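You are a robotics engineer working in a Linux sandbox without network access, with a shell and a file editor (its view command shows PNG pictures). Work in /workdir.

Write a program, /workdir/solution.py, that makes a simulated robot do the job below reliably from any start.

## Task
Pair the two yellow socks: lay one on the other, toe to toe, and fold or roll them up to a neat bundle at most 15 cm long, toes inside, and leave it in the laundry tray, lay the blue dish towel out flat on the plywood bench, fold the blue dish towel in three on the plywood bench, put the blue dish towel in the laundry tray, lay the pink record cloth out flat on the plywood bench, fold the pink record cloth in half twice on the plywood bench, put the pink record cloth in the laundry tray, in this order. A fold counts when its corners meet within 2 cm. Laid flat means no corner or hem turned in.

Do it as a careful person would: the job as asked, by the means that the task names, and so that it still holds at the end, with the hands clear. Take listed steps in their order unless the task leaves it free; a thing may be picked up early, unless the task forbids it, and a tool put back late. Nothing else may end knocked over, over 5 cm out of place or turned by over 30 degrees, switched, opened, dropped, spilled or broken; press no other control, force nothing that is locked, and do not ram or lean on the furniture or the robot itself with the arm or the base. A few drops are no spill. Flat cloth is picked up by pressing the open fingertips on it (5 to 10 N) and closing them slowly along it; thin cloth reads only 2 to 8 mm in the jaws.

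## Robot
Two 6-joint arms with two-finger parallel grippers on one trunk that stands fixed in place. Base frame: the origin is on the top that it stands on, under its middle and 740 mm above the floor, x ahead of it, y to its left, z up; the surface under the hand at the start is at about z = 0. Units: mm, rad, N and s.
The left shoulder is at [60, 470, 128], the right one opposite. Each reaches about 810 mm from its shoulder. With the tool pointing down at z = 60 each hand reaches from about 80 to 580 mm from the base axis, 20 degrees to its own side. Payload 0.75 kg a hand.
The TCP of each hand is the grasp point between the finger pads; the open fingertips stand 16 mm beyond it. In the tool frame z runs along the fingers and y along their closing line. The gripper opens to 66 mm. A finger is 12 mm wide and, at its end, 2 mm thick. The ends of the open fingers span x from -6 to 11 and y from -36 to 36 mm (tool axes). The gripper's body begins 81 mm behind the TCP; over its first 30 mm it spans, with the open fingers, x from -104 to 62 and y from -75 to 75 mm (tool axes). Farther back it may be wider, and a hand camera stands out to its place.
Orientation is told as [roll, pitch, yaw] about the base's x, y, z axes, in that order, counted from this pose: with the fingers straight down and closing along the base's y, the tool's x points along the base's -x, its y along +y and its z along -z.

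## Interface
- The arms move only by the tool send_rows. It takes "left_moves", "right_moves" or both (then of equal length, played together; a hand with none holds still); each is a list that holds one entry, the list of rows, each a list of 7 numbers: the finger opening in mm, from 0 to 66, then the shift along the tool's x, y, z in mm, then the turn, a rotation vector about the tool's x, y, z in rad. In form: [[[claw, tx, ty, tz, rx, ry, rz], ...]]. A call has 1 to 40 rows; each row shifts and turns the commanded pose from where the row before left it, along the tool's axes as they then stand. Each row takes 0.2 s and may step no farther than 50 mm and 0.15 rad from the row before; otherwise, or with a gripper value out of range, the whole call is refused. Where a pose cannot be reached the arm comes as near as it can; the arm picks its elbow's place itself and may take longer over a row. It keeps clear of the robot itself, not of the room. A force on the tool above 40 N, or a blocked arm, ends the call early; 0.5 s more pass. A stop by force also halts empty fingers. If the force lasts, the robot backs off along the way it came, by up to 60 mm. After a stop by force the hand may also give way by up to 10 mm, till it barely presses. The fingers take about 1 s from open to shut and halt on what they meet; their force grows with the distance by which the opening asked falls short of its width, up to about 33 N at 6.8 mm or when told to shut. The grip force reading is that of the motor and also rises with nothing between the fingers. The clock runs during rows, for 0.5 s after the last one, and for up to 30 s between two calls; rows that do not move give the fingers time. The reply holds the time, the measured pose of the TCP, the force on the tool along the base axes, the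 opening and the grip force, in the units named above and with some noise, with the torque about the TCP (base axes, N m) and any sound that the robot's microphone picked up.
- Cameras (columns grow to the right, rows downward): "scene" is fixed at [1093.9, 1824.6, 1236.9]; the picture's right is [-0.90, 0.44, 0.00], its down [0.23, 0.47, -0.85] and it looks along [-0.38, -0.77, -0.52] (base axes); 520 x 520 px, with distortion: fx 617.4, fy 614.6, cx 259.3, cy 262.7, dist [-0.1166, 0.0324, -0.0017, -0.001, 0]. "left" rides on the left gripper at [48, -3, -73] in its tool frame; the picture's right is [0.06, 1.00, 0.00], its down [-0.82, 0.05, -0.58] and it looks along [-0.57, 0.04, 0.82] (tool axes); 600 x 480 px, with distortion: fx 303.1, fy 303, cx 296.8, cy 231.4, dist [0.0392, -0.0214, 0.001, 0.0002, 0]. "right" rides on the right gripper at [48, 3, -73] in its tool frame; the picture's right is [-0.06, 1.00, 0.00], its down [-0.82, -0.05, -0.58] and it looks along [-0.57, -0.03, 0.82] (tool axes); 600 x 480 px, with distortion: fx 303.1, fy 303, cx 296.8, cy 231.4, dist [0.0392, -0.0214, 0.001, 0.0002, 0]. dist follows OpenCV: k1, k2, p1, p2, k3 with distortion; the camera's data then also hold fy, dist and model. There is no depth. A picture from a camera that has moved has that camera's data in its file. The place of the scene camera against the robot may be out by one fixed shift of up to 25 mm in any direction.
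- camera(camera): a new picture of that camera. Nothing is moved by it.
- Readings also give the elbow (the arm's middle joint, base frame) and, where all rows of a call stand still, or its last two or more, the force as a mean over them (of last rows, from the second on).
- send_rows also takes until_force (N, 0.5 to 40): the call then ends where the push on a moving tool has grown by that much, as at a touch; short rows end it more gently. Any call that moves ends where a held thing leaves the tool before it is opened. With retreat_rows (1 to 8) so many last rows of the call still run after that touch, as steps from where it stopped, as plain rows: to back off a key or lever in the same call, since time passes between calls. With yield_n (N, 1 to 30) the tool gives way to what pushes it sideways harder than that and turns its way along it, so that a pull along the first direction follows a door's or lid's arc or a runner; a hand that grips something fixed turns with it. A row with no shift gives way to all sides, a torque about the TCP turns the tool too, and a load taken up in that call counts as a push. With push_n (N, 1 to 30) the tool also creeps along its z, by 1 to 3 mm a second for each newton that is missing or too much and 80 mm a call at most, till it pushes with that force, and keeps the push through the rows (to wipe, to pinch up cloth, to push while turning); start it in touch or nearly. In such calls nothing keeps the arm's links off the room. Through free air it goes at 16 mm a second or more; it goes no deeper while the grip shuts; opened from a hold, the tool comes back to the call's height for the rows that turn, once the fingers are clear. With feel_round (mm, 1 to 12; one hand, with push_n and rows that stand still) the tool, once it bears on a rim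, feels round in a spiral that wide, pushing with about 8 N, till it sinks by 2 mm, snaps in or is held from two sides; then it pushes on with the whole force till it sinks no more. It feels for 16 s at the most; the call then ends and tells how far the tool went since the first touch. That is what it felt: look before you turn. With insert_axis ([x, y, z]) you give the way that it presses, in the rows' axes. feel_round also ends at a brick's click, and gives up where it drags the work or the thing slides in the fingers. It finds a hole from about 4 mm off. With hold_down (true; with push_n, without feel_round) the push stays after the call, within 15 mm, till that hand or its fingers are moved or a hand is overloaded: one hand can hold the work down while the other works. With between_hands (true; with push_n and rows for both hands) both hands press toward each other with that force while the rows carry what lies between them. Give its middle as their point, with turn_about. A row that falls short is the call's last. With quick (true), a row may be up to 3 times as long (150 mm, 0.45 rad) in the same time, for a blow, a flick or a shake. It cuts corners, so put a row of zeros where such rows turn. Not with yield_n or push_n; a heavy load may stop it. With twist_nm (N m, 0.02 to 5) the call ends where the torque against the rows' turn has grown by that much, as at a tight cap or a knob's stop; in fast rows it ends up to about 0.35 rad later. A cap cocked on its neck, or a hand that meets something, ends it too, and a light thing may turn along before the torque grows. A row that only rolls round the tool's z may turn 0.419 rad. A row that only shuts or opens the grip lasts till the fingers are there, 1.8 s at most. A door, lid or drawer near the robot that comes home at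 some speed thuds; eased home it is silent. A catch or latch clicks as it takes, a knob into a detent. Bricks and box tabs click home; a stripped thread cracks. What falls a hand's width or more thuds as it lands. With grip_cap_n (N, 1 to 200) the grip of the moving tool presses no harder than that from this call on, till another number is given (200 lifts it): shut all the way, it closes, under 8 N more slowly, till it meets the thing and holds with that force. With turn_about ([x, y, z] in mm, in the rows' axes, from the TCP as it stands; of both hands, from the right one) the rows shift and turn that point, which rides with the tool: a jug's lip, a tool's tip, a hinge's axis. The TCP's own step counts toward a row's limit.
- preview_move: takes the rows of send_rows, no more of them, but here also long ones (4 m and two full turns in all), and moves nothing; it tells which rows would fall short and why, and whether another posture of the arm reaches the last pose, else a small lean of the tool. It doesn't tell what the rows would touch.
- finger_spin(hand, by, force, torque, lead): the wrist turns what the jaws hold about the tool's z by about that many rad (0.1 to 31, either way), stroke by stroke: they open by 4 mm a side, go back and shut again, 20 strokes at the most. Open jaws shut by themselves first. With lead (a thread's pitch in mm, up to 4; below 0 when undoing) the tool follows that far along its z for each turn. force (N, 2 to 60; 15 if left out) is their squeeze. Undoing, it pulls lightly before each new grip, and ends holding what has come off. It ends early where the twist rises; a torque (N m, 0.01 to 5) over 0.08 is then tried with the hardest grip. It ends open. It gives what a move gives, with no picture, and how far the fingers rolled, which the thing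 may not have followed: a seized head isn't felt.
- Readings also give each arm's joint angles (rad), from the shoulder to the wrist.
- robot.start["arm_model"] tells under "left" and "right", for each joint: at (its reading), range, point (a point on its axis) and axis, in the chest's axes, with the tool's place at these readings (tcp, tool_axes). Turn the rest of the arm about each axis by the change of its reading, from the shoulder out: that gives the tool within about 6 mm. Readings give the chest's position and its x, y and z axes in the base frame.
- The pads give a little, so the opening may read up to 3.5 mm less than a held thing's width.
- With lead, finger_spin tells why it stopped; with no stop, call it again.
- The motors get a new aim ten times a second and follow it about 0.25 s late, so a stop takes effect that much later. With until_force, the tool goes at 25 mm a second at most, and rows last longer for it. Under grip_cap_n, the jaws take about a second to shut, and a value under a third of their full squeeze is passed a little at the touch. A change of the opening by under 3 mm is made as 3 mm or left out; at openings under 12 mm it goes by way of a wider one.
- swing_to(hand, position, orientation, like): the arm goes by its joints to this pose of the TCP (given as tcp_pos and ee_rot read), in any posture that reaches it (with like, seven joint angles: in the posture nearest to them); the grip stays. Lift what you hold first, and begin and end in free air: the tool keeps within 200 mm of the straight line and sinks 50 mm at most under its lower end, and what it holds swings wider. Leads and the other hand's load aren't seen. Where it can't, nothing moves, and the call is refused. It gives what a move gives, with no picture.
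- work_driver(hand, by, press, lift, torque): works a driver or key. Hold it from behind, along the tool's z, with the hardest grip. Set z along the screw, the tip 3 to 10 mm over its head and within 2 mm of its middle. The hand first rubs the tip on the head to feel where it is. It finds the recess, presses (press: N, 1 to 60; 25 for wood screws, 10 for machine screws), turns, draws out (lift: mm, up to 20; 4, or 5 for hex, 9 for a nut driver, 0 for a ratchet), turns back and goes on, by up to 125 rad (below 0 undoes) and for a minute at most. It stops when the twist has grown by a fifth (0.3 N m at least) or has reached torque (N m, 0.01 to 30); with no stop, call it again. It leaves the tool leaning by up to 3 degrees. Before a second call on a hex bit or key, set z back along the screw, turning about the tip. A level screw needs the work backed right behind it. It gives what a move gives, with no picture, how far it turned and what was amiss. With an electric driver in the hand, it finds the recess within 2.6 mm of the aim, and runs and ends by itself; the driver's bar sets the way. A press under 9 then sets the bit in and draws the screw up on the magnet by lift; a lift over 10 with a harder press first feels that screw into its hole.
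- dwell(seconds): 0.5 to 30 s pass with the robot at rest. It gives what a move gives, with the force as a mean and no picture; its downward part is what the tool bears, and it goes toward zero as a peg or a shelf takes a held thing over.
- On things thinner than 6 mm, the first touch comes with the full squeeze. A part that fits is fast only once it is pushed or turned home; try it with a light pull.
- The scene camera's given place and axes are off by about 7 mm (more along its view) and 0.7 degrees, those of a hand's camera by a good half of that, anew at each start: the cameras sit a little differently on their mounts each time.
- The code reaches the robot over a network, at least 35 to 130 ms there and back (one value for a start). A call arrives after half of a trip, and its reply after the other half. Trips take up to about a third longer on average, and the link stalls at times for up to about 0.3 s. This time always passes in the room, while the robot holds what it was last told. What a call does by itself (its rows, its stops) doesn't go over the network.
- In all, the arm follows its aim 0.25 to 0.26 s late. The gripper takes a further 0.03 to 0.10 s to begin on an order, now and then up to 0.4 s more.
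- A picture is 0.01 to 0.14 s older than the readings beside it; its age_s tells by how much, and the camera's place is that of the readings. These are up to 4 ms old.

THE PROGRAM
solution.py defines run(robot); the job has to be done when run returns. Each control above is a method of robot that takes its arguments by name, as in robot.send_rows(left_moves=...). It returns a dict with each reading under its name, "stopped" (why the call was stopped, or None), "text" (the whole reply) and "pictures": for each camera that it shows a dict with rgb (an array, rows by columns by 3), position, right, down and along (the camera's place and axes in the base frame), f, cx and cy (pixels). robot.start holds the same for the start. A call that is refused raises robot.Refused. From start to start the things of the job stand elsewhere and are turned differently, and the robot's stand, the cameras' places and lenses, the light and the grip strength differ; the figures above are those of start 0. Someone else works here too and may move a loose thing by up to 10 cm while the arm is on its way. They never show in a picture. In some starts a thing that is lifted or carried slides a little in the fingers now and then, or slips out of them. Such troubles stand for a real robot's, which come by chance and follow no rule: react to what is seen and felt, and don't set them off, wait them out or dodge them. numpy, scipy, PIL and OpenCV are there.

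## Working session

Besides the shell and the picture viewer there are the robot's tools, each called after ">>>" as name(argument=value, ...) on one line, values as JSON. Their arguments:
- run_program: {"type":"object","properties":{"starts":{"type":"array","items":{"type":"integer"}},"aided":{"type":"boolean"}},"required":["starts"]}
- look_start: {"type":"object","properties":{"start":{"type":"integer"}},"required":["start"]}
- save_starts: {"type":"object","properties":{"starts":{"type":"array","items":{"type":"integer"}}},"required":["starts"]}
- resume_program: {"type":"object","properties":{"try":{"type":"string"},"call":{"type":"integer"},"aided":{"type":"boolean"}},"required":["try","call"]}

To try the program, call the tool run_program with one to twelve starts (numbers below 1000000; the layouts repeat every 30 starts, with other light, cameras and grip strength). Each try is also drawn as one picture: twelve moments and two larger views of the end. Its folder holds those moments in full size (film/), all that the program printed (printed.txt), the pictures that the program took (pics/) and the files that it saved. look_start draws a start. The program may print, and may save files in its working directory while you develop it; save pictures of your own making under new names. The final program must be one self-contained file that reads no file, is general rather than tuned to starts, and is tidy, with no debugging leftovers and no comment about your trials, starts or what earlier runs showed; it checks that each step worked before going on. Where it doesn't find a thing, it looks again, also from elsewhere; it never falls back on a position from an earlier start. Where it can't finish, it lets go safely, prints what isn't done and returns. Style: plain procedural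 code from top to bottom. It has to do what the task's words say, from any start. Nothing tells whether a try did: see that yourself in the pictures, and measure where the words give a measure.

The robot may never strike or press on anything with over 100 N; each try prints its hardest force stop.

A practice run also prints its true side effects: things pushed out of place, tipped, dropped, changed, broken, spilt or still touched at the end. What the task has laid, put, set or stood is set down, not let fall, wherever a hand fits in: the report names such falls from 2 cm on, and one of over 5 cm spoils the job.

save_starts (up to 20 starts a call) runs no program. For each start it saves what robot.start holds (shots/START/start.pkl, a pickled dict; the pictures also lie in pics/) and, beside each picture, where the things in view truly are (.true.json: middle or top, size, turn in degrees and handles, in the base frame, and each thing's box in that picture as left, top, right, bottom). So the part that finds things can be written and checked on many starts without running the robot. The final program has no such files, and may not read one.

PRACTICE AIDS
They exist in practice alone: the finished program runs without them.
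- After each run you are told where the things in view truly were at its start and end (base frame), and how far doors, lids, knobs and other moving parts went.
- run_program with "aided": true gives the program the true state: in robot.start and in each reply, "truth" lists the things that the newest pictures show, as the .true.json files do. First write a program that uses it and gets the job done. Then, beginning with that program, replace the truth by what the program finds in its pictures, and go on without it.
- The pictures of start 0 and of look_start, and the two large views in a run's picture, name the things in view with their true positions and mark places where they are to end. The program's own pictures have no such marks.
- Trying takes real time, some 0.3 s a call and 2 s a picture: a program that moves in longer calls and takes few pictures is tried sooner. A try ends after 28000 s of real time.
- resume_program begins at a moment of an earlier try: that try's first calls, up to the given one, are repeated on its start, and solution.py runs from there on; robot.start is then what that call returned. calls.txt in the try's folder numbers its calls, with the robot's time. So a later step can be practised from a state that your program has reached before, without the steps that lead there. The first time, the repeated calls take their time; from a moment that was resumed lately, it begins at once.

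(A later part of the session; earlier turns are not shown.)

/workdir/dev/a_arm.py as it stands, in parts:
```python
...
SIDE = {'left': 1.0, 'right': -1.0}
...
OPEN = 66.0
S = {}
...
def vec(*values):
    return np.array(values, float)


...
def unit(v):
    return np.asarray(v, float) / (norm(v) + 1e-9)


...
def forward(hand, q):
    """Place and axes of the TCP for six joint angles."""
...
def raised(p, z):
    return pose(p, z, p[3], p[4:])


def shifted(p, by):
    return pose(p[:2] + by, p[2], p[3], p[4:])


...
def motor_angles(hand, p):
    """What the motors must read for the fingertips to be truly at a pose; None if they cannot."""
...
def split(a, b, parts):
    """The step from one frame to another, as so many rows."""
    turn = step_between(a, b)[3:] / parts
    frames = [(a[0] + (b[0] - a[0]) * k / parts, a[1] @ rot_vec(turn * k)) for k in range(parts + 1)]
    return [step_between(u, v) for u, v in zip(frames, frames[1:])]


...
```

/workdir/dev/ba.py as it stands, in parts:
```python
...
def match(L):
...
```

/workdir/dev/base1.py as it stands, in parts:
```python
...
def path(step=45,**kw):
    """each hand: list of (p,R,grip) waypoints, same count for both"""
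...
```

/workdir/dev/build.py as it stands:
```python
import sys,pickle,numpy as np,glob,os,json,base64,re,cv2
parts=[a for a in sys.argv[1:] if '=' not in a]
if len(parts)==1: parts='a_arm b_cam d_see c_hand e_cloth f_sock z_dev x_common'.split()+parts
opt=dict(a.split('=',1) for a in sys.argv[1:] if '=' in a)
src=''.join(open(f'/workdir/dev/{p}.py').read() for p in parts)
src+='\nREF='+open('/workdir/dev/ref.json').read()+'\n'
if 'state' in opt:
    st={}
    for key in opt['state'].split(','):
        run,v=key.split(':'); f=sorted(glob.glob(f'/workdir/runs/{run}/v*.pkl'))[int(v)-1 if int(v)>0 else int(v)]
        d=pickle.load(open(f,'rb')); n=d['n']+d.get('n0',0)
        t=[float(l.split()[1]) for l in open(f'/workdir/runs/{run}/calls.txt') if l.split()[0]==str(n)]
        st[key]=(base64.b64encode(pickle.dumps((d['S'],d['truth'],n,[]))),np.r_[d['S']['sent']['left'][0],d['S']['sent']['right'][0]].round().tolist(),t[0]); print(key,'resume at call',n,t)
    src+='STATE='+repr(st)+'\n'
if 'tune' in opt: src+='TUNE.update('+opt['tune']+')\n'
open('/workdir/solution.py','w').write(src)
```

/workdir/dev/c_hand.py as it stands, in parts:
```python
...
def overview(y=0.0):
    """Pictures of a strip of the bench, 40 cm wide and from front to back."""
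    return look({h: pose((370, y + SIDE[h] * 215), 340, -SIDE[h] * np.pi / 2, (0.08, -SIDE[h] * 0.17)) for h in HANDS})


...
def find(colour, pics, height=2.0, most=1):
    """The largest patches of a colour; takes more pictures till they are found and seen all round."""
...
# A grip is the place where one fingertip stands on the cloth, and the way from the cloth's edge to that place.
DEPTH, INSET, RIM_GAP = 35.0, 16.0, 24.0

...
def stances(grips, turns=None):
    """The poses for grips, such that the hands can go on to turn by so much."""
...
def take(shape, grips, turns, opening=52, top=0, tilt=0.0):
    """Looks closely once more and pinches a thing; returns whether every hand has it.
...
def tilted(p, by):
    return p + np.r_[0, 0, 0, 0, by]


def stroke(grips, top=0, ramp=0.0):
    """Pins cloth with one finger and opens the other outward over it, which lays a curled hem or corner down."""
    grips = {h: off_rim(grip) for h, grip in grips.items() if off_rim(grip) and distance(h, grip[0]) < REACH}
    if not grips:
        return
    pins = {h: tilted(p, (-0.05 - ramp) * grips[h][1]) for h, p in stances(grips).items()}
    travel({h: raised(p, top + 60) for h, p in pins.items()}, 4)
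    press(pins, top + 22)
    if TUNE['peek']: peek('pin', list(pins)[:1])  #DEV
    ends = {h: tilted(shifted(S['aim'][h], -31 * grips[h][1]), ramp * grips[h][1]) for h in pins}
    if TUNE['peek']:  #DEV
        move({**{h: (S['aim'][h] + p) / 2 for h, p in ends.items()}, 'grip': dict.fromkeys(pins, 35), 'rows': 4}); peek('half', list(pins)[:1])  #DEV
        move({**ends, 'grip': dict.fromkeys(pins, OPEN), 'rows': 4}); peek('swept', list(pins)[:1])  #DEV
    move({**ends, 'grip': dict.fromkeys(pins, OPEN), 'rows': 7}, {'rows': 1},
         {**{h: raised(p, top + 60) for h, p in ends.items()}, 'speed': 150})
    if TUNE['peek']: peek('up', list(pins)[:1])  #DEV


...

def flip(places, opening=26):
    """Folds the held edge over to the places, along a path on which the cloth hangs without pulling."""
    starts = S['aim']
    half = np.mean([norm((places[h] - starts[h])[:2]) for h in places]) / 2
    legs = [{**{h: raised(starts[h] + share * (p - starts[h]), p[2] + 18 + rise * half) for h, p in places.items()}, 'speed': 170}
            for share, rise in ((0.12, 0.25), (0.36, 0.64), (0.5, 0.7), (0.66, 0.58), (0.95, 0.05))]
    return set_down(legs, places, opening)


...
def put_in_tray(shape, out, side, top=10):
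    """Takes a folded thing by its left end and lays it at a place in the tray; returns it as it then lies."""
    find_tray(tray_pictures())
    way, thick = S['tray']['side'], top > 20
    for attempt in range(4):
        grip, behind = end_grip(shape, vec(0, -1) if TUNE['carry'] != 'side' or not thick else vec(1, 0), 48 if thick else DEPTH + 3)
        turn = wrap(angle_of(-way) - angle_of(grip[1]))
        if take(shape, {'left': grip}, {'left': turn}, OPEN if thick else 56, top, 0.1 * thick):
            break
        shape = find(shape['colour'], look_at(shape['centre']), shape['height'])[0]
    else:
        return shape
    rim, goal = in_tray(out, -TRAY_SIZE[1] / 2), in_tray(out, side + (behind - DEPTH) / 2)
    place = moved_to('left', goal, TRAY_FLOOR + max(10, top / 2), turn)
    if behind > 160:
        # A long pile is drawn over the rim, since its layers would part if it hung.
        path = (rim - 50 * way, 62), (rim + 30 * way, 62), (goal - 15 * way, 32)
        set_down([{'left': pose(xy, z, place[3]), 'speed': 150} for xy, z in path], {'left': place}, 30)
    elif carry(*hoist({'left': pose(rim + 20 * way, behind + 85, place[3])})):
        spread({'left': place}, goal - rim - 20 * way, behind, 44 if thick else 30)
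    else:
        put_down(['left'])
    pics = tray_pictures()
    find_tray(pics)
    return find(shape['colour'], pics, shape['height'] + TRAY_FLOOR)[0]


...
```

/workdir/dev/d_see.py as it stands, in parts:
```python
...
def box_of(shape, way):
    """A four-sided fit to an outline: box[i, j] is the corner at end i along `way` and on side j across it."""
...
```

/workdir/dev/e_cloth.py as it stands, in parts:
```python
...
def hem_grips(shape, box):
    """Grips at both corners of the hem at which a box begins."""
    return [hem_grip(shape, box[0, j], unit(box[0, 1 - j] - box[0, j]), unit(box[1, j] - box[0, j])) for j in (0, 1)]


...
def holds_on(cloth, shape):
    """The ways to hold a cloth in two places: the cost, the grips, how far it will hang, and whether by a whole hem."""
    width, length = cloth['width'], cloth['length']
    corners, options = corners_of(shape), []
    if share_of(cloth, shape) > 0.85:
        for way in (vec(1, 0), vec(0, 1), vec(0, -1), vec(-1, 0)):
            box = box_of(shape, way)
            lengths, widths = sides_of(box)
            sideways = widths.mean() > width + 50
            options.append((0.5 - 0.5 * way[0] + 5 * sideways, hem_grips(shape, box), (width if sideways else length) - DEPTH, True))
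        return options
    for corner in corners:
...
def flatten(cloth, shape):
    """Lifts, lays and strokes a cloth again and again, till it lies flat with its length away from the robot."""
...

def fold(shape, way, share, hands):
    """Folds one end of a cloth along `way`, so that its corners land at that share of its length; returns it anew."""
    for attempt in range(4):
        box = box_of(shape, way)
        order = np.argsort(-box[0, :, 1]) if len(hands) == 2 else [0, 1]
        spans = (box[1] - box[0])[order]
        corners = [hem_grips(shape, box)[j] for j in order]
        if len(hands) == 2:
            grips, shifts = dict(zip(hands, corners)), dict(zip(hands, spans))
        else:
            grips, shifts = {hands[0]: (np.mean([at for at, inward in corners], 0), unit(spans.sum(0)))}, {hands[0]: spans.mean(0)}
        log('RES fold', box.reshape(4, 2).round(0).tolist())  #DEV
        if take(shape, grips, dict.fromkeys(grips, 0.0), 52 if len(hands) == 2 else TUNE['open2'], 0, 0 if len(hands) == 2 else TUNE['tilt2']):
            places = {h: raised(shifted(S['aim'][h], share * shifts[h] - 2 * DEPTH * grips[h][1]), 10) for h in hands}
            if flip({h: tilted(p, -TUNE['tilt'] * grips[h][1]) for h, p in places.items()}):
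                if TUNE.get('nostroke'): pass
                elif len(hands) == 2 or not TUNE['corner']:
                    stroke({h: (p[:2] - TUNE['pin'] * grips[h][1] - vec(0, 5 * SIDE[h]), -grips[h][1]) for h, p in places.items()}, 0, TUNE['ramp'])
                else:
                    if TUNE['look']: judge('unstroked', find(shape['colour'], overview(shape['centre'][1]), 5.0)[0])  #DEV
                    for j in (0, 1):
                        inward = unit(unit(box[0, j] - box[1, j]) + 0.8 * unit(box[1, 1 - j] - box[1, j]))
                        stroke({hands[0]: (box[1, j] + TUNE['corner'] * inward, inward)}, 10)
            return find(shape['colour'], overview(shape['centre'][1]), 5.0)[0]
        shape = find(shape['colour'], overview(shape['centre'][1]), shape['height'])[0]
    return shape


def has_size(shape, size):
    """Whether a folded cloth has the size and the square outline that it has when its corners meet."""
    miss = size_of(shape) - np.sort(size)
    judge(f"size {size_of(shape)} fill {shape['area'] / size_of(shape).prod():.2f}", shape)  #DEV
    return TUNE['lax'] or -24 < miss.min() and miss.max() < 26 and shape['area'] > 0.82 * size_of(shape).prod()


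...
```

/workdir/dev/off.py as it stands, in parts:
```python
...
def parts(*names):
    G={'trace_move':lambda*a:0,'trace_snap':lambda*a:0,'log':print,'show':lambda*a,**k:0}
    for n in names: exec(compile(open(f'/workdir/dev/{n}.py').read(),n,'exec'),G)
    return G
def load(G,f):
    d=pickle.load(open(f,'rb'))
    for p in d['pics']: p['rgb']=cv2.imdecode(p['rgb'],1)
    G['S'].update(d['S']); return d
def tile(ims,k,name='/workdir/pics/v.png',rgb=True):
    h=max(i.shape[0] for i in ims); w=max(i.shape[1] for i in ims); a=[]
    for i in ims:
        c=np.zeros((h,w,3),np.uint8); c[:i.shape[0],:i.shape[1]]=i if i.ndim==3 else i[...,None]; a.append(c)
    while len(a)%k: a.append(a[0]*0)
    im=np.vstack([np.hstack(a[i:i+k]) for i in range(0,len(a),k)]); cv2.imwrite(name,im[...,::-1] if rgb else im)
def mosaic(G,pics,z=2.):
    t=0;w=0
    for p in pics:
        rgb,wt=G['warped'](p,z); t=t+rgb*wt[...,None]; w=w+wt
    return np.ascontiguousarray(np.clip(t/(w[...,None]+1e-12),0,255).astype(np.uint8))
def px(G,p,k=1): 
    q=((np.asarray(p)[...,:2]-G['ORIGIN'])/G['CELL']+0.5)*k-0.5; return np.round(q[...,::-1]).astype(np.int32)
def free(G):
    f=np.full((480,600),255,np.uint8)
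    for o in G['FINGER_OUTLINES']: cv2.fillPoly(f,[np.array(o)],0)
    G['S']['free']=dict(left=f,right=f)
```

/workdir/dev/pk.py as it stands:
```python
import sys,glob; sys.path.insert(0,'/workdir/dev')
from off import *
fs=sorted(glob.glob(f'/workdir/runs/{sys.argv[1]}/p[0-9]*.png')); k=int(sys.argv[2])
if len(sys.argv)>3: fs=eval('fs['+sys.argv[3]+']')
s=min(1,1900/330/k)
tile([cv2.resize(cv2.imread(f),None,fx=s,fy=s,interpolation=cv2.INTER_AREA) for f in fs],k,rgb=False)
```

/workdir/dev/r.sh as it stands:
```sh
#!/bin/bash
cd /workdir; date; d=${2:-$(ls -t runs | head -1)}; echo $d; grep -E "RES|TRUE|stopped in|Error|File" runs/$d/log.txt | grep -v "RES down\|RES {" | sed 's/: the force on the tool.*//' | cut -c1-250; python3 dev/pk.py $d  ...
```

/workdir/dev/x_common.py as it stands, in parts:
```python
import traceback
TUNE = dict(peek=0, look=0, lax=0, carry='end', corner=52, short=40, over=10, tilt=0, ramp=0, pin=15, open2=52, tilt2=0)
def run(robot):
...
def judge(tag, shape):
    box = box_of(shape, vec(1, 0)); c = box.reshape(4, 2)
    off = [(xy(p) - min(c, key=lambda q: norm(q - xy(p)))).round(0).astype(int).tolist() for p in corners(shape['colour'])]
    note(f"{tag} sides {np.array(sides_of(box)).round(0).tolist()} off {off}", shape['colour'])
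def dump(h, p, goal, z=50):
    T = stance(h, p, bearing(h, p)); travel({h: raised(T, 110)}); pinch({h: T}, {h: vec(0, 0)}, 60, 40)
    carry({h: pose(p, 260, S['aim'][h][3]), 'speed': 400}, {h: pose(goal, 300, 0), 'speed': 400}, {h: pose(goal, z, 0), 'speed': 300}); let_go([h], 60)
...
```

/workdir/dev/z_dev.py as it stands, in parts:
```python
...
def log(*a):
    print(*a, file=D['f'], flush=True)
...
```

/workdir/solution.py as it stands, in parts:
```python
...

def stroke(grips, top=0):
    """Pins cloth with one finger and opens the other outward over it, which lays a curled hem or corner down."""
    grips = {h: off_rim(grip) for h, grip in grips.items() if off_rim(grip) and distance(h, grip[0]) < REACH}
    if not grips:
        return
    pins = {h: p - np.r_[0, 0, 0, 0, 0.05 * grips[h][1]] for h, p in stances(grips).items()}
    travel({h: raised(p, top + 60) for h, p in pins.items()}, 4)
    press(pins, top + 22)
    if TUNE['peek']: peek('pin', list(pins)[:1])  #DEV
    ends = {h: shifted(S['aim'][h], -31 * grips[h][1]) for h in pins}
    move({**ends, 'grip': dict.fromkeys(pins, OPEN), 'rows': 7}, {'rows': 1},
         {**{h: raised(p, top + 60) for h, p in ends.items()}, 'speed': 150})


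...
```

View /workdir/pics/v.png

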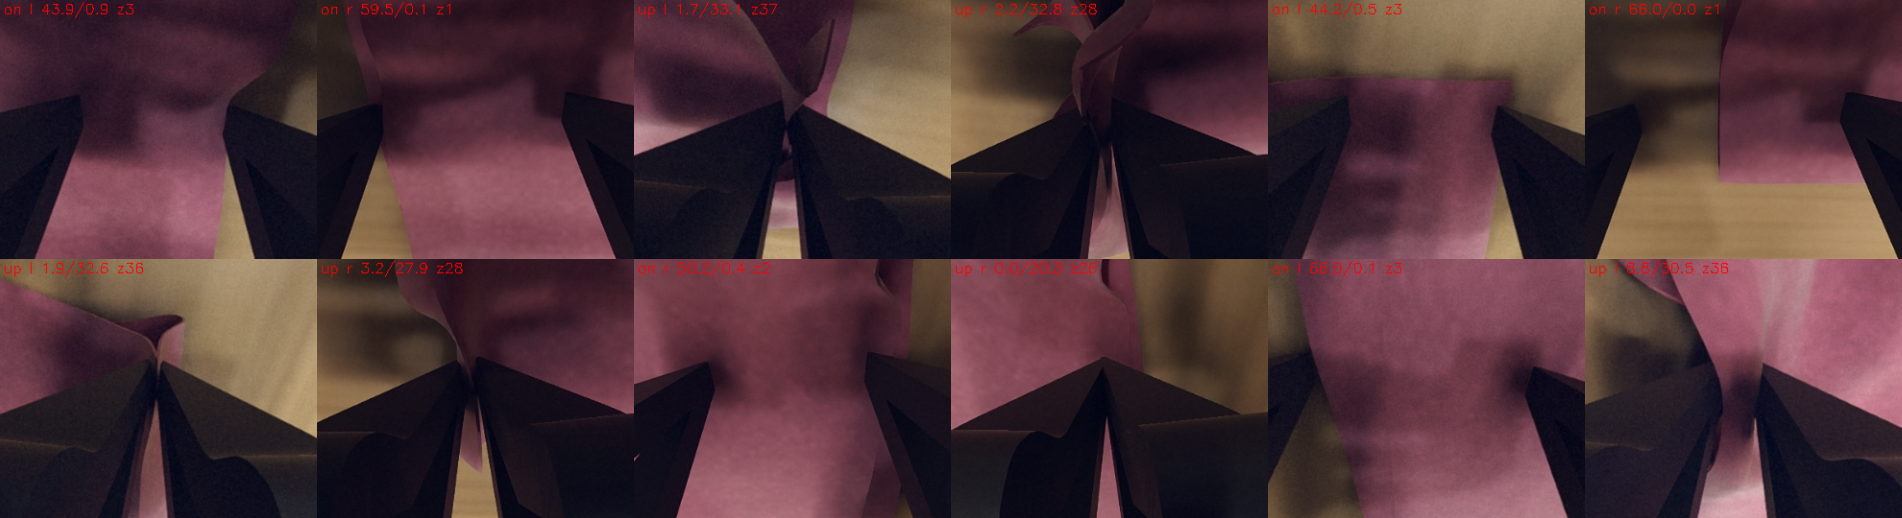

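```bash
cd /workdir; python3 - <<'P'
def sub(f,a,b):
    s=open(f).read(); assert a in s,(f,a); open(f,'w').write(s.replace(a,b,1))
s=open('dev/e_cloth.py').read()
i,j=s.index('def fold(shape'),s.index('def has_size')
s=s[:i]+'''def fold(shape, way, share, hands):
    """Folds one end of a cloth along `way`, so that its corners land at that share of its length; returns it anew."""
    depth, opening, tilt = (DEPTH, 52, 0.0) if len(hands) == 2 else (PILE_DEPTH, OPEN, TUNE['tilt2'])
    for attempt in range(4):
        box = box_of(shape, way)
        spans = box[1] - box[0]
        if len(hands) == 2:
            order = np.argsort(-box[0, :, 1])
            grips, shifts = dict(zip(hands, [hem_grips(shape, box)[j] for j in order])), dict(zip(hands, spans[order]))
        else:
            inward = unit(spans.sum(0))
            grips, shifts = {hands[0]: (box[0].mean(0) + depth * inward - vec(TUNE['near'], 0), inward)}, {hands[0]: spans.mean(0)}
        log('RES fold', box.reshape(4, 2).round(0).tolist())  #DEV
        if take(shape, grips, dict.fromkeys(grips, 0.0), opening, 0, tilt):
            places = {h: raised(shifted(S['aim'][h], share * shifts[h] - 2 * depth * grips[h][1]), 10) for h in hands}
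            if flip({h: leaning_back(h, p, grips[h][1]) for h, p in places.items()}):
                if TUNE['look']: judge('unstroked', find(shape['colour'], overview(shape['centre'][1]), 5.0)[0])  #DEV
                stroke({h: (p[:2] - 18 * grips[h][1] - vec(0, 5 * SIDE[h]), -grips[h][1]) for h, p in places.items()})
            return find(shape['colour'], overview(shape['centre'][1]), 5.0)[0]
        shape = find(shape['colour'], overview(shape['centre'][1]), shape['height'])[0]
    return shape


'''+s[j:]
open('dev/e_cloth.py','w').write(s)
sub('dev/c_hand.py','DEPTH, INSET, RIM_GAP = 35.0, 16.0, 24.0','DEPTH, PILE_DEPTH, INSET, RIM_GAP = 35.0, 52.0, 16.0, 24.0')
sub('dev/c_hand.py','''def stroke(grips, top=0, ramp=0.0):''','''def stroke(grips, top=0):''')
sub('dev/c_hand.py','''    pins = {h: tilted(p, (-0.05 - ramp) * grips[h][1]) for h, p in stances(grips).items()}
''','''    ramp = TUNE['ramp']
    pins = {h: tilted(p, (-0.05 - ramp) * grips[h][1]) for h, p in stances(grips).items()}
''')
sub('dev/c_hand.py','''def flip(places''','''def leaning_back(hand, p, way):
    """A pose with the fingers pointing back against `way` as far as can be, so that a hem let go falls forward."""
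    trials = (tilted(p, -lean * way) for lean in np.arange(TUNE['tilt'], 0, -0.05))
    return next((t for t in trials if motor_angles(hand, raised(t, 40)) is not None and motor_angles(hand, t) is not None), p)


def flip(places''')
sub('dev/c_hand.py',"48 if thick else DEPTH + 3)","48 if thick else TUNE['deep'])")
sub('dev/c_hand.py',"OPEN if thick else 56, top, 0.1 * thick)","OPEN, top, 0.1 if thick else 0.03)")
sub('dev/x_common.py',"tilt=0, ramp=0, pin=15, open2=52, tilt2=0)","tilt=0.6, ramp=0.35, tilt2=0.035, near=0, deep=48)")
P
python3 dev/build.py x8 state=017_start7:17,017_start1:26 tune="look=1"
```

```text
017_start7:17 resume at call 103 [166.8]
017_start1:26 resume at call 150 [256.8]
```

>>> resume_program(try="017_start7", call=103, aided=true)

```text
start 7: the program ran to its end; ended at 249 s after 71 calls; force stops 0; side effects: none; picture: runs/021_start7/film.png
truly, at the start (base frame, mm): wash tray top [501.0, 439.0, 4.0], turned 95.0 degrees; yellow sock middle [525.0, 51.0, 3.0], its own corners (two of the hem, then the upper outer ends) [[610.0, 216.0, 6.0], [445.0, 77.0, 2.0], [493.0, -142.0, 3.0], [566.0, -121.0, 6.0]], the middle of its top edge [543.0, 75.0, 2.0], 100% lying open; yellow sock middle [211.0, 156.0, 14.0], its own corners (two of the hem, then the upper outer ends) [[163.0, 184.0, 7.0], [262.0, 130.0, 1.0], [279.0, 177.0, 2.0], [266.0, 115.0, 13.0]], the middle of its top edge [179.0, 146.0, 22.0], 38% lying open; blue dish towel middle [578.0, -303.0, 24.0], its own corners [[550.0, -447.0, 1.0], [510.0, -336.0, 1.0], [518.0, -180.0, 1.0], [544.0, -315.0, 45.0]], 21% lying open; plywood bench top [310.0, 50.0, 0.0], turned 90.0 degrees; pink record cloth middle [358.0, -278.0, 14.0], its own corners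 [[409.0, -364.0, 1.0], [386.0, -307.0, 1.0], [420.0, -170.0, 1.0], [344.0, -284.0, 41.0]], 31% lying open; laundry tray middle [501.0, 439.0, 18.0], turned 95.0 degrees
truly, at the end (base frame, mm): wash tray top [501.0, 439.0, 4.0], turned 95.0 degrees; yellow sock middle [582.0, 535.0, 15.0], its own corners (two of the hem, then the upper outer ends) [[577.0, 514.0, 5.0], [528.0, 555.0, 15.0], [570.0, 477.0, 7.0], [631.0, 498.0, 6.0]], the middle of its top edge [606.0, 581.0, 16.0], 37% lying open; blue dish towel middle [578.0, -303.0, 24.0], its own corners [[550.0, -447.0, 1.0], [510.0, -336.0, 1.0], [518.0, -180.0, 1.0], [544.0, -315.0, 45.0]], 21% lying open; plywood bench top [310.0, 50.0, 0.0], turned 90.0 degrees; pink record cloth middle [593.0, 370.0, 13.0], its own corners [[568.0, 288.0, 16.0], [569.0, 304.0, 6.0], [548.0, 294.0, 5.0], [543.0, 321.0, 12.0]], 25% lying open; laundry tray middle [501.0, 439.0, 18.0], turned 95.0 degrees
```

```bash
cd /workdir; dev/r.sh; d=$(ls -t runs | head -1); python3 dev/mos.py pink 2.0 box=130,-150,400,230 $d:$(grep -o "view [0-9]*" runs/$d/log.txt | cut -d' ' -f2 | head -4| paste -sd,) box=420,200,690,580 $d:-1
```

```text
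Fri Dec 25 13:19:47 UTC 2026
021_start7
RES restored 017_start7:17 wall 13:12:40
RES fold [[447.0, 194.0], [476.0, -67.0], [194.0, 160.0], [218.0, -103.0]]
RES pinch 52 {'left': 'err=[-1.  0.] z=4 F=7.6 -> 1.5/15.2 off=[-5.  3.] lean=[ 0.02 -0.18]', 'right': 'err=[-1. -1.] z=2 F=11.4 -> 1.7/18.3 off=[-5. -1.] lean=[-0.02  0.18]'}
RES unstroked sides [[128.0, 131.0], [265.0, 269.0]] off [[13, 7], [2, 16], [0, 0], [3, -11]] view 7 t 187.2 [[203, 169, 7], [224, -84, 8], [222, -100, 1], [193, 151, 1]] open 0.51 top 16.0
RES size [133.13 271.31] fill 0.98 sides [[128.0, 132.0], [264.0, 270.0]] off [[12, 7], [1, 18], [1, 0], [3, -10]] view 10 t 197.3 [[204, 167, 6], [226, -84, 5], [226, -102, 1], [195, 150, 1]] open 0.51 top 15.0
RES fold [[192.0, 160.0], [323.0, 181.0], [225.0, -102.0], [353.0, -88.0]]
RES pinch 66.0 {'left': 'err=[-1.  1.] z=2 F=9.6 -> 2.6/13.4 off=[-1.  4.] lean=[ 0.   -0.03]'}
RES unstroked sides [[129.0, 135.0], [135.0, 129.0]] off [[13, -1], [-1, 18], [-1, 3], [-4, 26]] view 14 t 212.8 [[240, -107, 10], [226, -88, 2], [226, -103, 1], [223, -80, 15]] open 0.27 top 28.0
RES size [135.44 136.87] fill 0.97 sides [[129.0, 134.0], [137.0, 131.0]] off [[13, 0], [-2, 18], [-1, 3], [-5, 27]] view 17 t 222.9 [[242, -103, 9], [227, -85, 2], [228, -100, 1], [224, -76, 14]] open 0.27 top 28.0
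RES tray (array([500., 440.]), np.float64(6.0)) 0.73 [501.0, 439.0, 18.0] 95.0
RES pinch 66.0 {'left': 'err=[0. 1.] z=3 F=14.4 -> 2.9/13.4 off=[-1.  6.] lean=[ 0.   -0.03]'}
RES tray (array([500., 440.]), np.float64(6.0)) 0.71 [501.0, 439.0, 18.0] 95.0
RES size [136.19 147.4 ] fill 0.84 sides [[135.0, 140.0], [160.0, 92.0]] off [[14, 9], [15, 25], [-6, 15], [-11, 42]] view 23 t 249.1 [[568, 288, 16], [569, 304, 6], [548, 294, 5], [543, 321, 12]] open 0.25 top 47.0
RES end wall 13:19:18
```

View /workdir/pics/v.png

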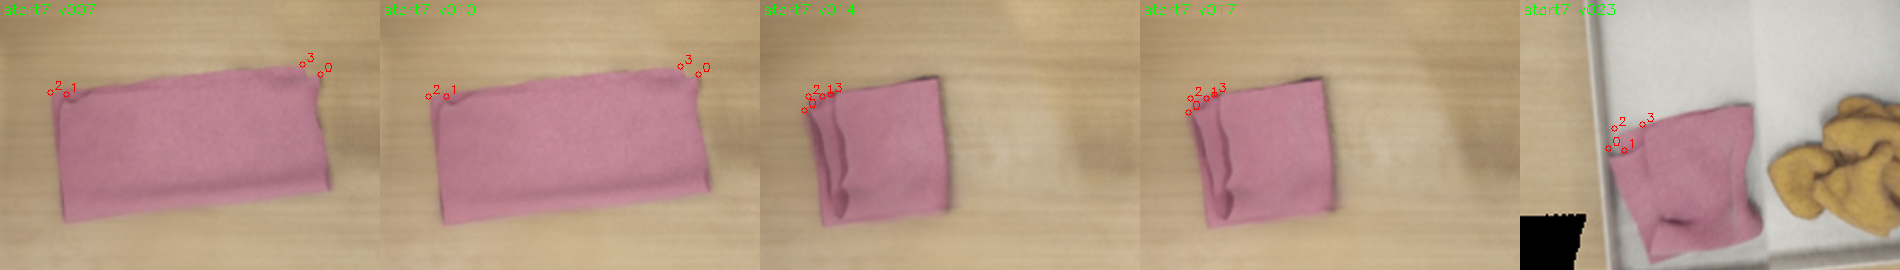

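```bash
cd /workdir; ls runs/018_start7/pics | head -20; grep -n "cam left\|rows=" runs/018_start7/log.txt | sed -n 10,24p | cut -c1-230; cat > dev/t8.py <<'P'
import sys,json; sys.path.insert(0,'/workdir/dev')
from off import *
G=parts('a_arm','b_cam','d_see'); free(G)
run=sys.argv[1]; d=load(G,sorted(glob.glob(f'/workdir/runs/{run}/v*.pkl'))[0]); ims=[]
for name in sys.argv[2:]:
    f=glob.glob(f'/workdir/runs/{run}/pics/{name}*.png')[0]; h='left' if 'left' in f else 'right'; j=json.load(open(f[:-4]+'.json'))
    ref=[p for p in d['pics'] if p['hand']==h][0]
    A=np.array([j['right'],j['down'],j['along']]).T@ref['facing'].T; tcp=np.array(j['position'])-A@ref['seat']
    pic=dict(ref,rgb=cv2.imread(f)[...,::-1].copy(),q=G['inverse'](h,tcp,A))
    im=np.clip(255*(pic['rgb']/255.)**0.7,0,255).astype(np.uint8)
    C=np.array(d['truth']['pink record cloth'][0]['own_corners'],float); C[:,2]=1
    for a,b in ((0,3),(3,2),(2,1)):
        u,v=G['project'](pic,np.linspace(C[a],C[b],27))
        for x,y in zip(u,v): cv2.circle(im,(int(x),int(y)),1,(0,255,0),-1)
    ims.append(im)
tile(ims,3)
P
```

```text
127_left.json
127_left.png
129_left.json
129_left.png
130_right.json
130_right.png
132_left.json
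132_left.png
134_left.json
134_left.png
135_right.json
135_right.png
143_left.json
143_left.png
145_left.json
145_left.png
147_left.json
147_left.png
152_left.json
152_left.png
17:[12] rows=13 t=178.3 real=746  | l [406. 177.  21.] [-1.44  0.   -0.16] lag[ -4.   4. -12.] Fz=-4.1 op=2.4/4.0 | r [436. -59.  14.] [ 1.72 -0.04  0.14] lag[ -3.  -2. -17.] Fz=-2.6 op=1.9/19.1
19:[13] rows=8 t=180.5 real=759  | l [240. 148.  37.] [-1.43  0.6  -0.11] lag[ 1. -1.  4.] Fz=2.3 op=2.4/4.6 | r [266. -82.  31.] [1.71 0.55 0.24] lag[ 3. -1. -1.] Fz=2.1 op=1.9/19.6
20:[14] rows=2 t=181.4 real=766  | l [230. 150.  12.] [-1.43  0.63 -0.09] lag[ 2. -1.  3.] Fz=2.6 op=2.4/4.0 | r [254. -82.  13.] [1.71 0.58 0.25] lag[ 5. -1.  1.] Fz=2.7 op=1.9/19.0
22:[15] cam left
23:[16] rows=1 t=182.6 real=775  | l [230. 149.  12.] [-1.43  0.63 -0.1 ] lag[ 2. -1.  2.] Fz=2.0 op=26.2/0.2 | r [254. -82.  12.] [1.71 0.58 0.25] lag[ 3. -1. -0.] Fz=2.1 op=25.8/0.0
24:[17] cam left
25:[18] rows=3 t=183.8 real=782  | l [193. 158.  54.] [-1.45  0.63 -0.08] lag[ 3.  3. -8.] Fz=-4.0 op=26.4/0.1 | r [220. -96.  58.] [1.72 0.58 0.24] lag[ 5.  0. -7.] Fz=-1.2 op=25.8/0.0
26:[19] cam left
28:[20] rows=5 t=185.5 real=786  | l [248. 149.  58.] [-1.43 -0.36 -0.22] lag[-1.  3. -1.] Fz=0.8 op=3.6/0.1 | r [275. -78.  57.] [ 1.71 -0.41  0.11] lag[ 2. -4. -3.] Fz=-0.3 op=4.4/0.1
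29:[21] rows=1 t=186.2 real=789  | l [249. 147.  28.] [-1.45 -0.36 -0.23] lag[-1.  1.  4.] Fz=1.9 op=3.6/0.1 | r [276. -77.  22.] [ 1.71 -0.4   0.11] lag[ 3. -3.  0.] Fz=2.1 op=4.4/0.0
30:[22] rows=3 t=187.4 real=793  | l [249. 146.   5.] [-1.44 -0.37 -0.24] lag[ 1. -1.  7.] Fz=11.2 op=2.7/0.0 | r [276. -75.   3.] [ 1.7  -0.4   0.12] lag[ 8. -1.  9.] Fz=16.5 op=3.6/0.1
31:[23] cam left
32:[24] rows=4 t=188.8 real=805  | l [238. 141.   8.] [-1.43 -0.18 -0.24] lag[ 6. -4. 10.] Fz=15.4 op=34.7/0.1 | r [265. -73.   5.] [ 1.71 -0.22  0.17] lag[11.  3. 11.] Fz=17.1 op=34.5/0.0
33:[25] cam left
34:[26] rows=4 t=190.2 real=815  | l [224. 138.   5.] [-1.45 -0.01 -0.21] lag[ 7. -5.  8.] Fz=12.0 op=66.0/0.9 | r [250. -73.   3.] [ 1.72 -0.05  0.19] lag[11.  5.  8.] Fz=11.5 op=66.0/1.5
```

```bash
cd /workdir; ls runs/018_start7/pics | grep png | tr '\n' ' '; python3 dev/t8.py 018_start7 $(ls runs/018_start7/pics | grep png | grep -E "^1(18|20|22|2[0-9]|3[0-5])" | head -6| cut -c1-3)
```

```text
127_left.png 129_left.png 130_right.png 132_left.png 134_left.png 135_right.png 143_left.png 145_left.png 147_left.png 152_left.png 154_left.png 156_left.png 158_left.png 160_left.png 161_right.png 164_left.png 166_left.png 175_left.png 177_left.png 179_left.png 183_left.png 185_left.png 187_left.png 190_left.png 192_left.png 193_right.png 195_left.png 
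```

View /workdir/pics/v.png

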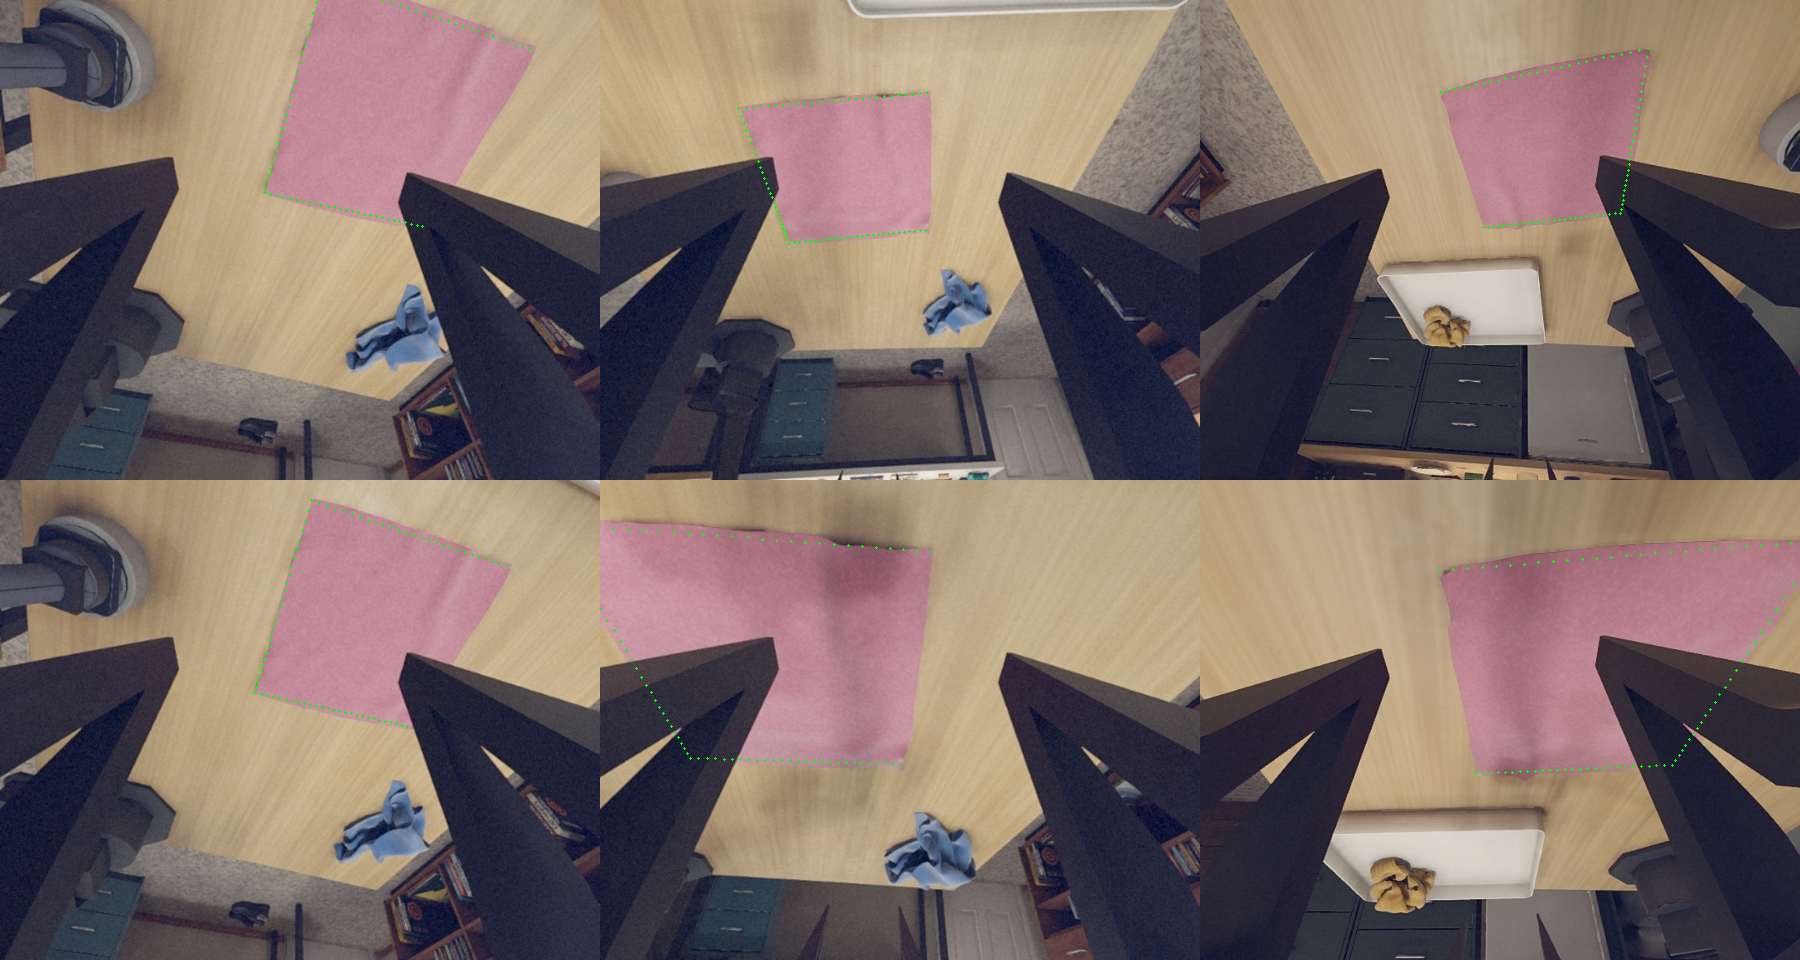

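```bash
cd /workdir; python3 dev/t8.py 018_start7 143 145 147 152 156 158
```

```text
(no output)
```

View /workdir/pics/v.png

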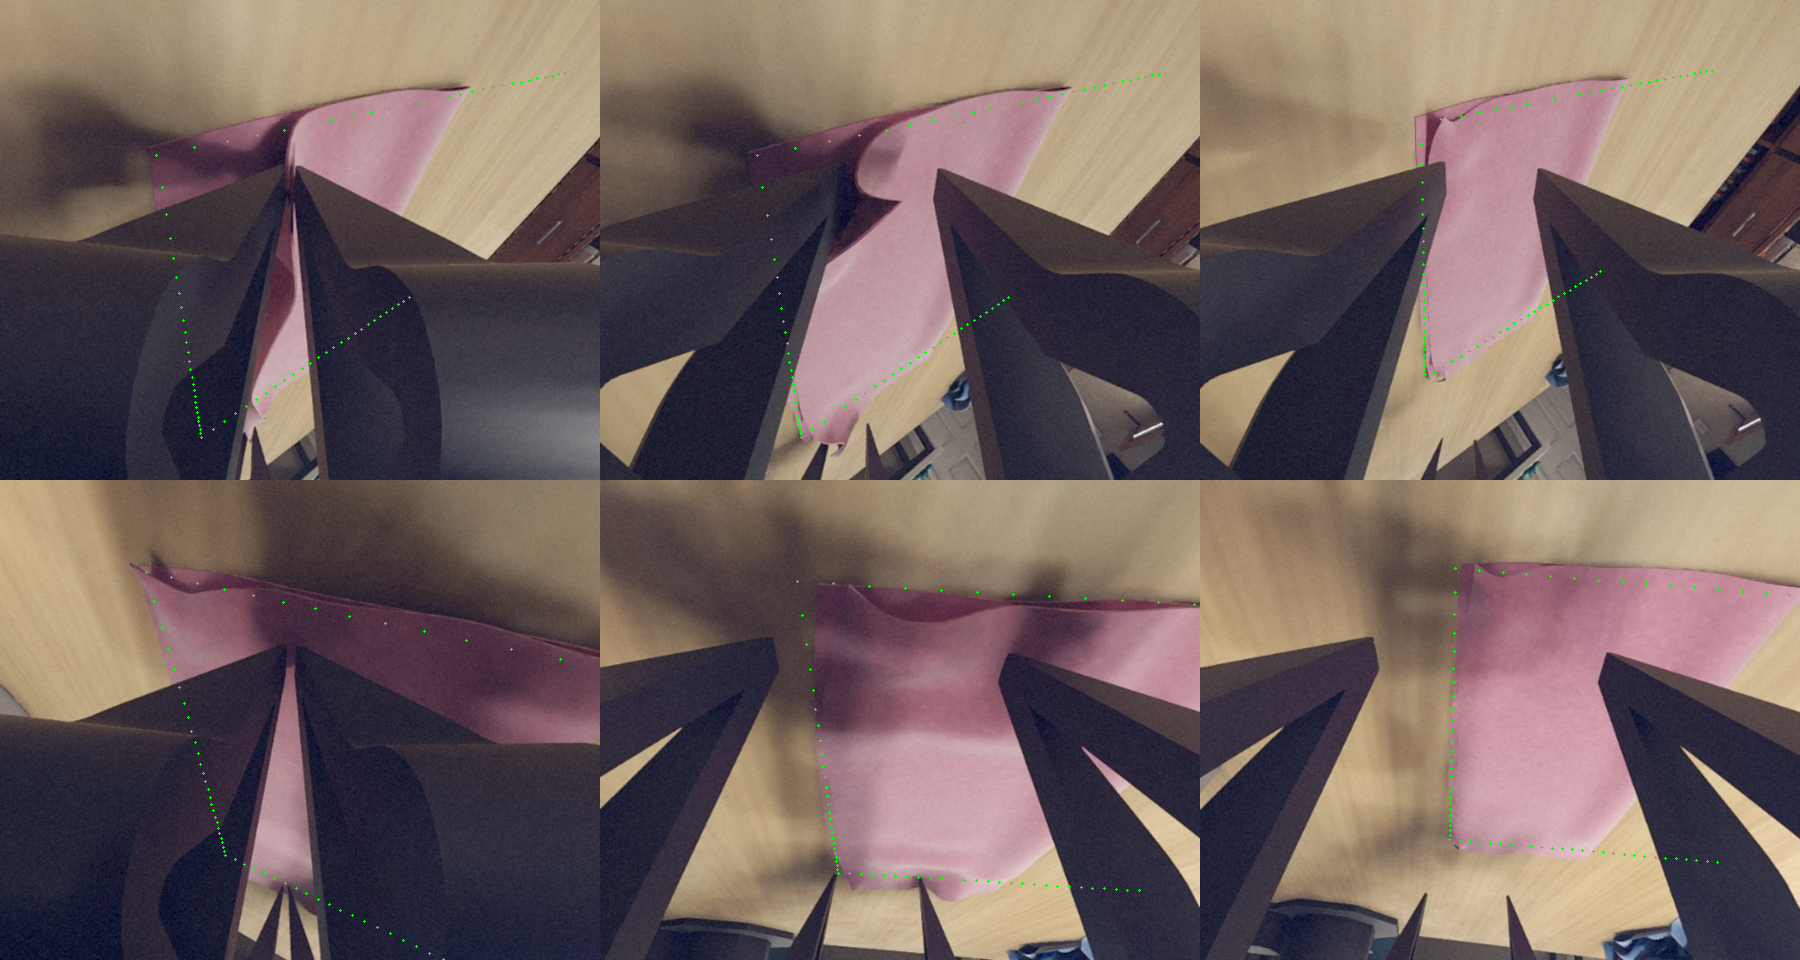

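```bash
cd /workdir; cat > dev/t9.py <<'P'
"""collect shapes with truth"""
import sys,re; sys.path.insert(0,'/workdir/dev')
from off import *
G=parts('a_arm','b_cam','d_see'); free(G); out=[]
for d in sorted(glob.glob('/workdir/runs/0[0-9][0-9]_start*')):
    if int(d.split('/')[-1][:3])<13 or not os.path.exists(d+'/log.txt'): continue
    fs=sorted(glob.glob(d+'/v*.pkl'))
    for line in open(d+'/log.txt'):
        m=re.match(r'RES flatten.* view (\d+) .*open ([0-9.]+)',line)
        if not m: continue
        f=fs[int(m.group(1))-1]; v=load(G,f); G['S'].setdefault('bench',np.ones((410,650),bool))
        c0=eval(re.search(r'\[\[.*\]\]',line).group(0))
        for colour,name in (('blue','blue dish towel'),('pink','pink record cloth')):
            t=v['truth'][name][0]
            if np.abs(np.array(t['own_corners']).astype(int)-c0).max()>1: continue
            s=G['patches'](v['pics'],colour,2.0)
            if s: out.append(dict(file=f,colour=colour,shape=s[0],corners=np.array(t['own_corners']),open=t['lies_open'],img=mosaic(G,v['pics'])))
pickle.dump(out,open('/tmp/shapes.pkl','wb')); print(len(out),sum(o['open']<0.85 for o in out))
P
python3 dev/t9.py; grep -h "RES flatten" runs/013_start0/log.txt | head -3 | cut -c1-200; grep -h "^RES" runs/013_start1/log.txt | head -12 | cut -c1-200
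```

```text
134 84
RES flatten 0 share 0.22 view 4 t 64.5 [[550, -447, 1], [510, -336, 1], [518, -180, 1], [544, -315, 45]] open 0.21 top 71.0
RES flatten 1 share 0.51 view 7 t 86.3 [[522, -298, 1], [379, -200, 1], [295, 111, 1], [305, -76, 1]] open 0.5 top 39.0
RES flatten 2 share 0.62 view 10 t 109.4 [[502, -209, 2], [259, -97, 1], [490, 234, 14], [302, 108, 3]] open 0.59 top 23.0
RES tray {'centre': array([494.82, 443.42]), 'out': array([ 1.  , -0.02]), 'side': array([0.02, 1.  ]), 'edge': np.float64(277.70599409579245)} (array([350.07, 350.03]), array([321.26, 325.66])) [484.
RES 1 {'sweep': 1, 'wipe': 0, 'tilt': 0, 'open': 26, 'heel': 100, 'bench': 0}
RES pinch 60 dt=4.8 {'left': 'err=[0. 3.] z=-0 F=9.9 -> 3.5/31.3 off=[1. 5.]'}
RES pinch 60 dt=4.2 {'left': 'err=[ 3. -0.] z=2 F=21.0 -> 6.4/17.7 off=[0. 4.]'}
RES flatten 0 share 0.29 view 2 t 43.6 [[313, -353, 1], [290, -291, 1], [306, -155, 1], [298, -281, 20]] open 0.26 top 53.0
RES hold 3.7 ({'left': (array([ 298.71, -177.62]), array([ 0.99, -0.14])), 'right': (array([ 273.05, -358.39]), array([ 0.99, -0.14]))}, 0.1410272562575816, np.float64(215.75359031877093), True)
RES pinch 52 dt=7.2 {'left': 'err=[ 1. -1.] z=2 F=9.1 -> 0.0/24.4 off=[-4. -1.]', 'right': 'err=[-0. -2.] z=2 F=27.9 -> 2.0/5.0 off=[-4. -0.]'}
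RES flatten 1 share 0.31 view 5 t 63.4 [[315, -364, 1], [291, -291, 1], [285, -151, 1], [307, -276, 19]] open 0.27 top 50.0
RES hold 5.9 ({'left': (array([ 281.16, -159.18]), array([-0.96,  0.29])), 'right': (array([ 254.13, -371.69]), array([0.31, 0.95]))}, 0.1265061017310103, np.float64(216.07634825119885), True)
RES pinch 52 dt=3.2 {'left': 'err=[-0. -1.] z=0 F=7.0 -> 3.5/12.6 off=[-3.  4.]', 'right': 'err=[1. 1.] z=1 F=22.7 -> 1.4/31.4 off=[-6. -1.]'}
RES flatten 2 share 0.43 view 9 t 85.8 [[402, -44, 1], [224, 79, 1], [398, 180, 1], [326, 47, 1]] open 0.4 top 45.0
RES hold 3.4 ({'left': (array([266.93,  89.45]), array([0.78, 0.63])), 'right': (array([377.79, -46.59]), array([0.78, 0.63]))}, -0.6837559939681794, np.float64(219.28973714189982), False)
```

```bash
cd /workdir; cat > dev/t10.py <<'P'
import sys; sys.path.insert(0,'/workdir/dev')
from off import *
G=parts('a_arm','b_cam','d_see'); O=pickle.load(open('/tmp/shapes.pkl','rb')); ims=[]; seen=[]
for o in O:
    if not 0.33<o['open']<0.85 or any(np.abs(o['corners']-c).max()<15 for c in seen): continue
    seen.append(o['corners']); s=o['shape']; m=o['img'].copy()
    for i,c in enumerate(o['corners']): cv2.circle(m,tuple(px(G,c).tolist()),2,(255,0,0),-1); cv2.putText(m,str(i),tuple((px(G,c)+[3,-3]).tolist()),0,0.35,(255,0,0),1)
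    for c in G['corners_of'](s): cv2.circle(m,tuple(px(G,c['at']).tolist()),5,(0,0,0),1); cv2.putText(m,'%.0f'%np.degrees(c['angle']),tuple((px(G,c['at']-25*c['inward'])+[-8,4]).tolist()),0,0.3,(0,0,0),1)
    x,y=px(G,s['centre']); m=np.pad(m,((150,150),(150,150),(0,0)))[y+150-115:y+150+115,x+150-135:x+150+135]; ims.append(m)
print(len(ims)); tile(ims,7)
P
python3 dev/t10.py
```

```text
59
```

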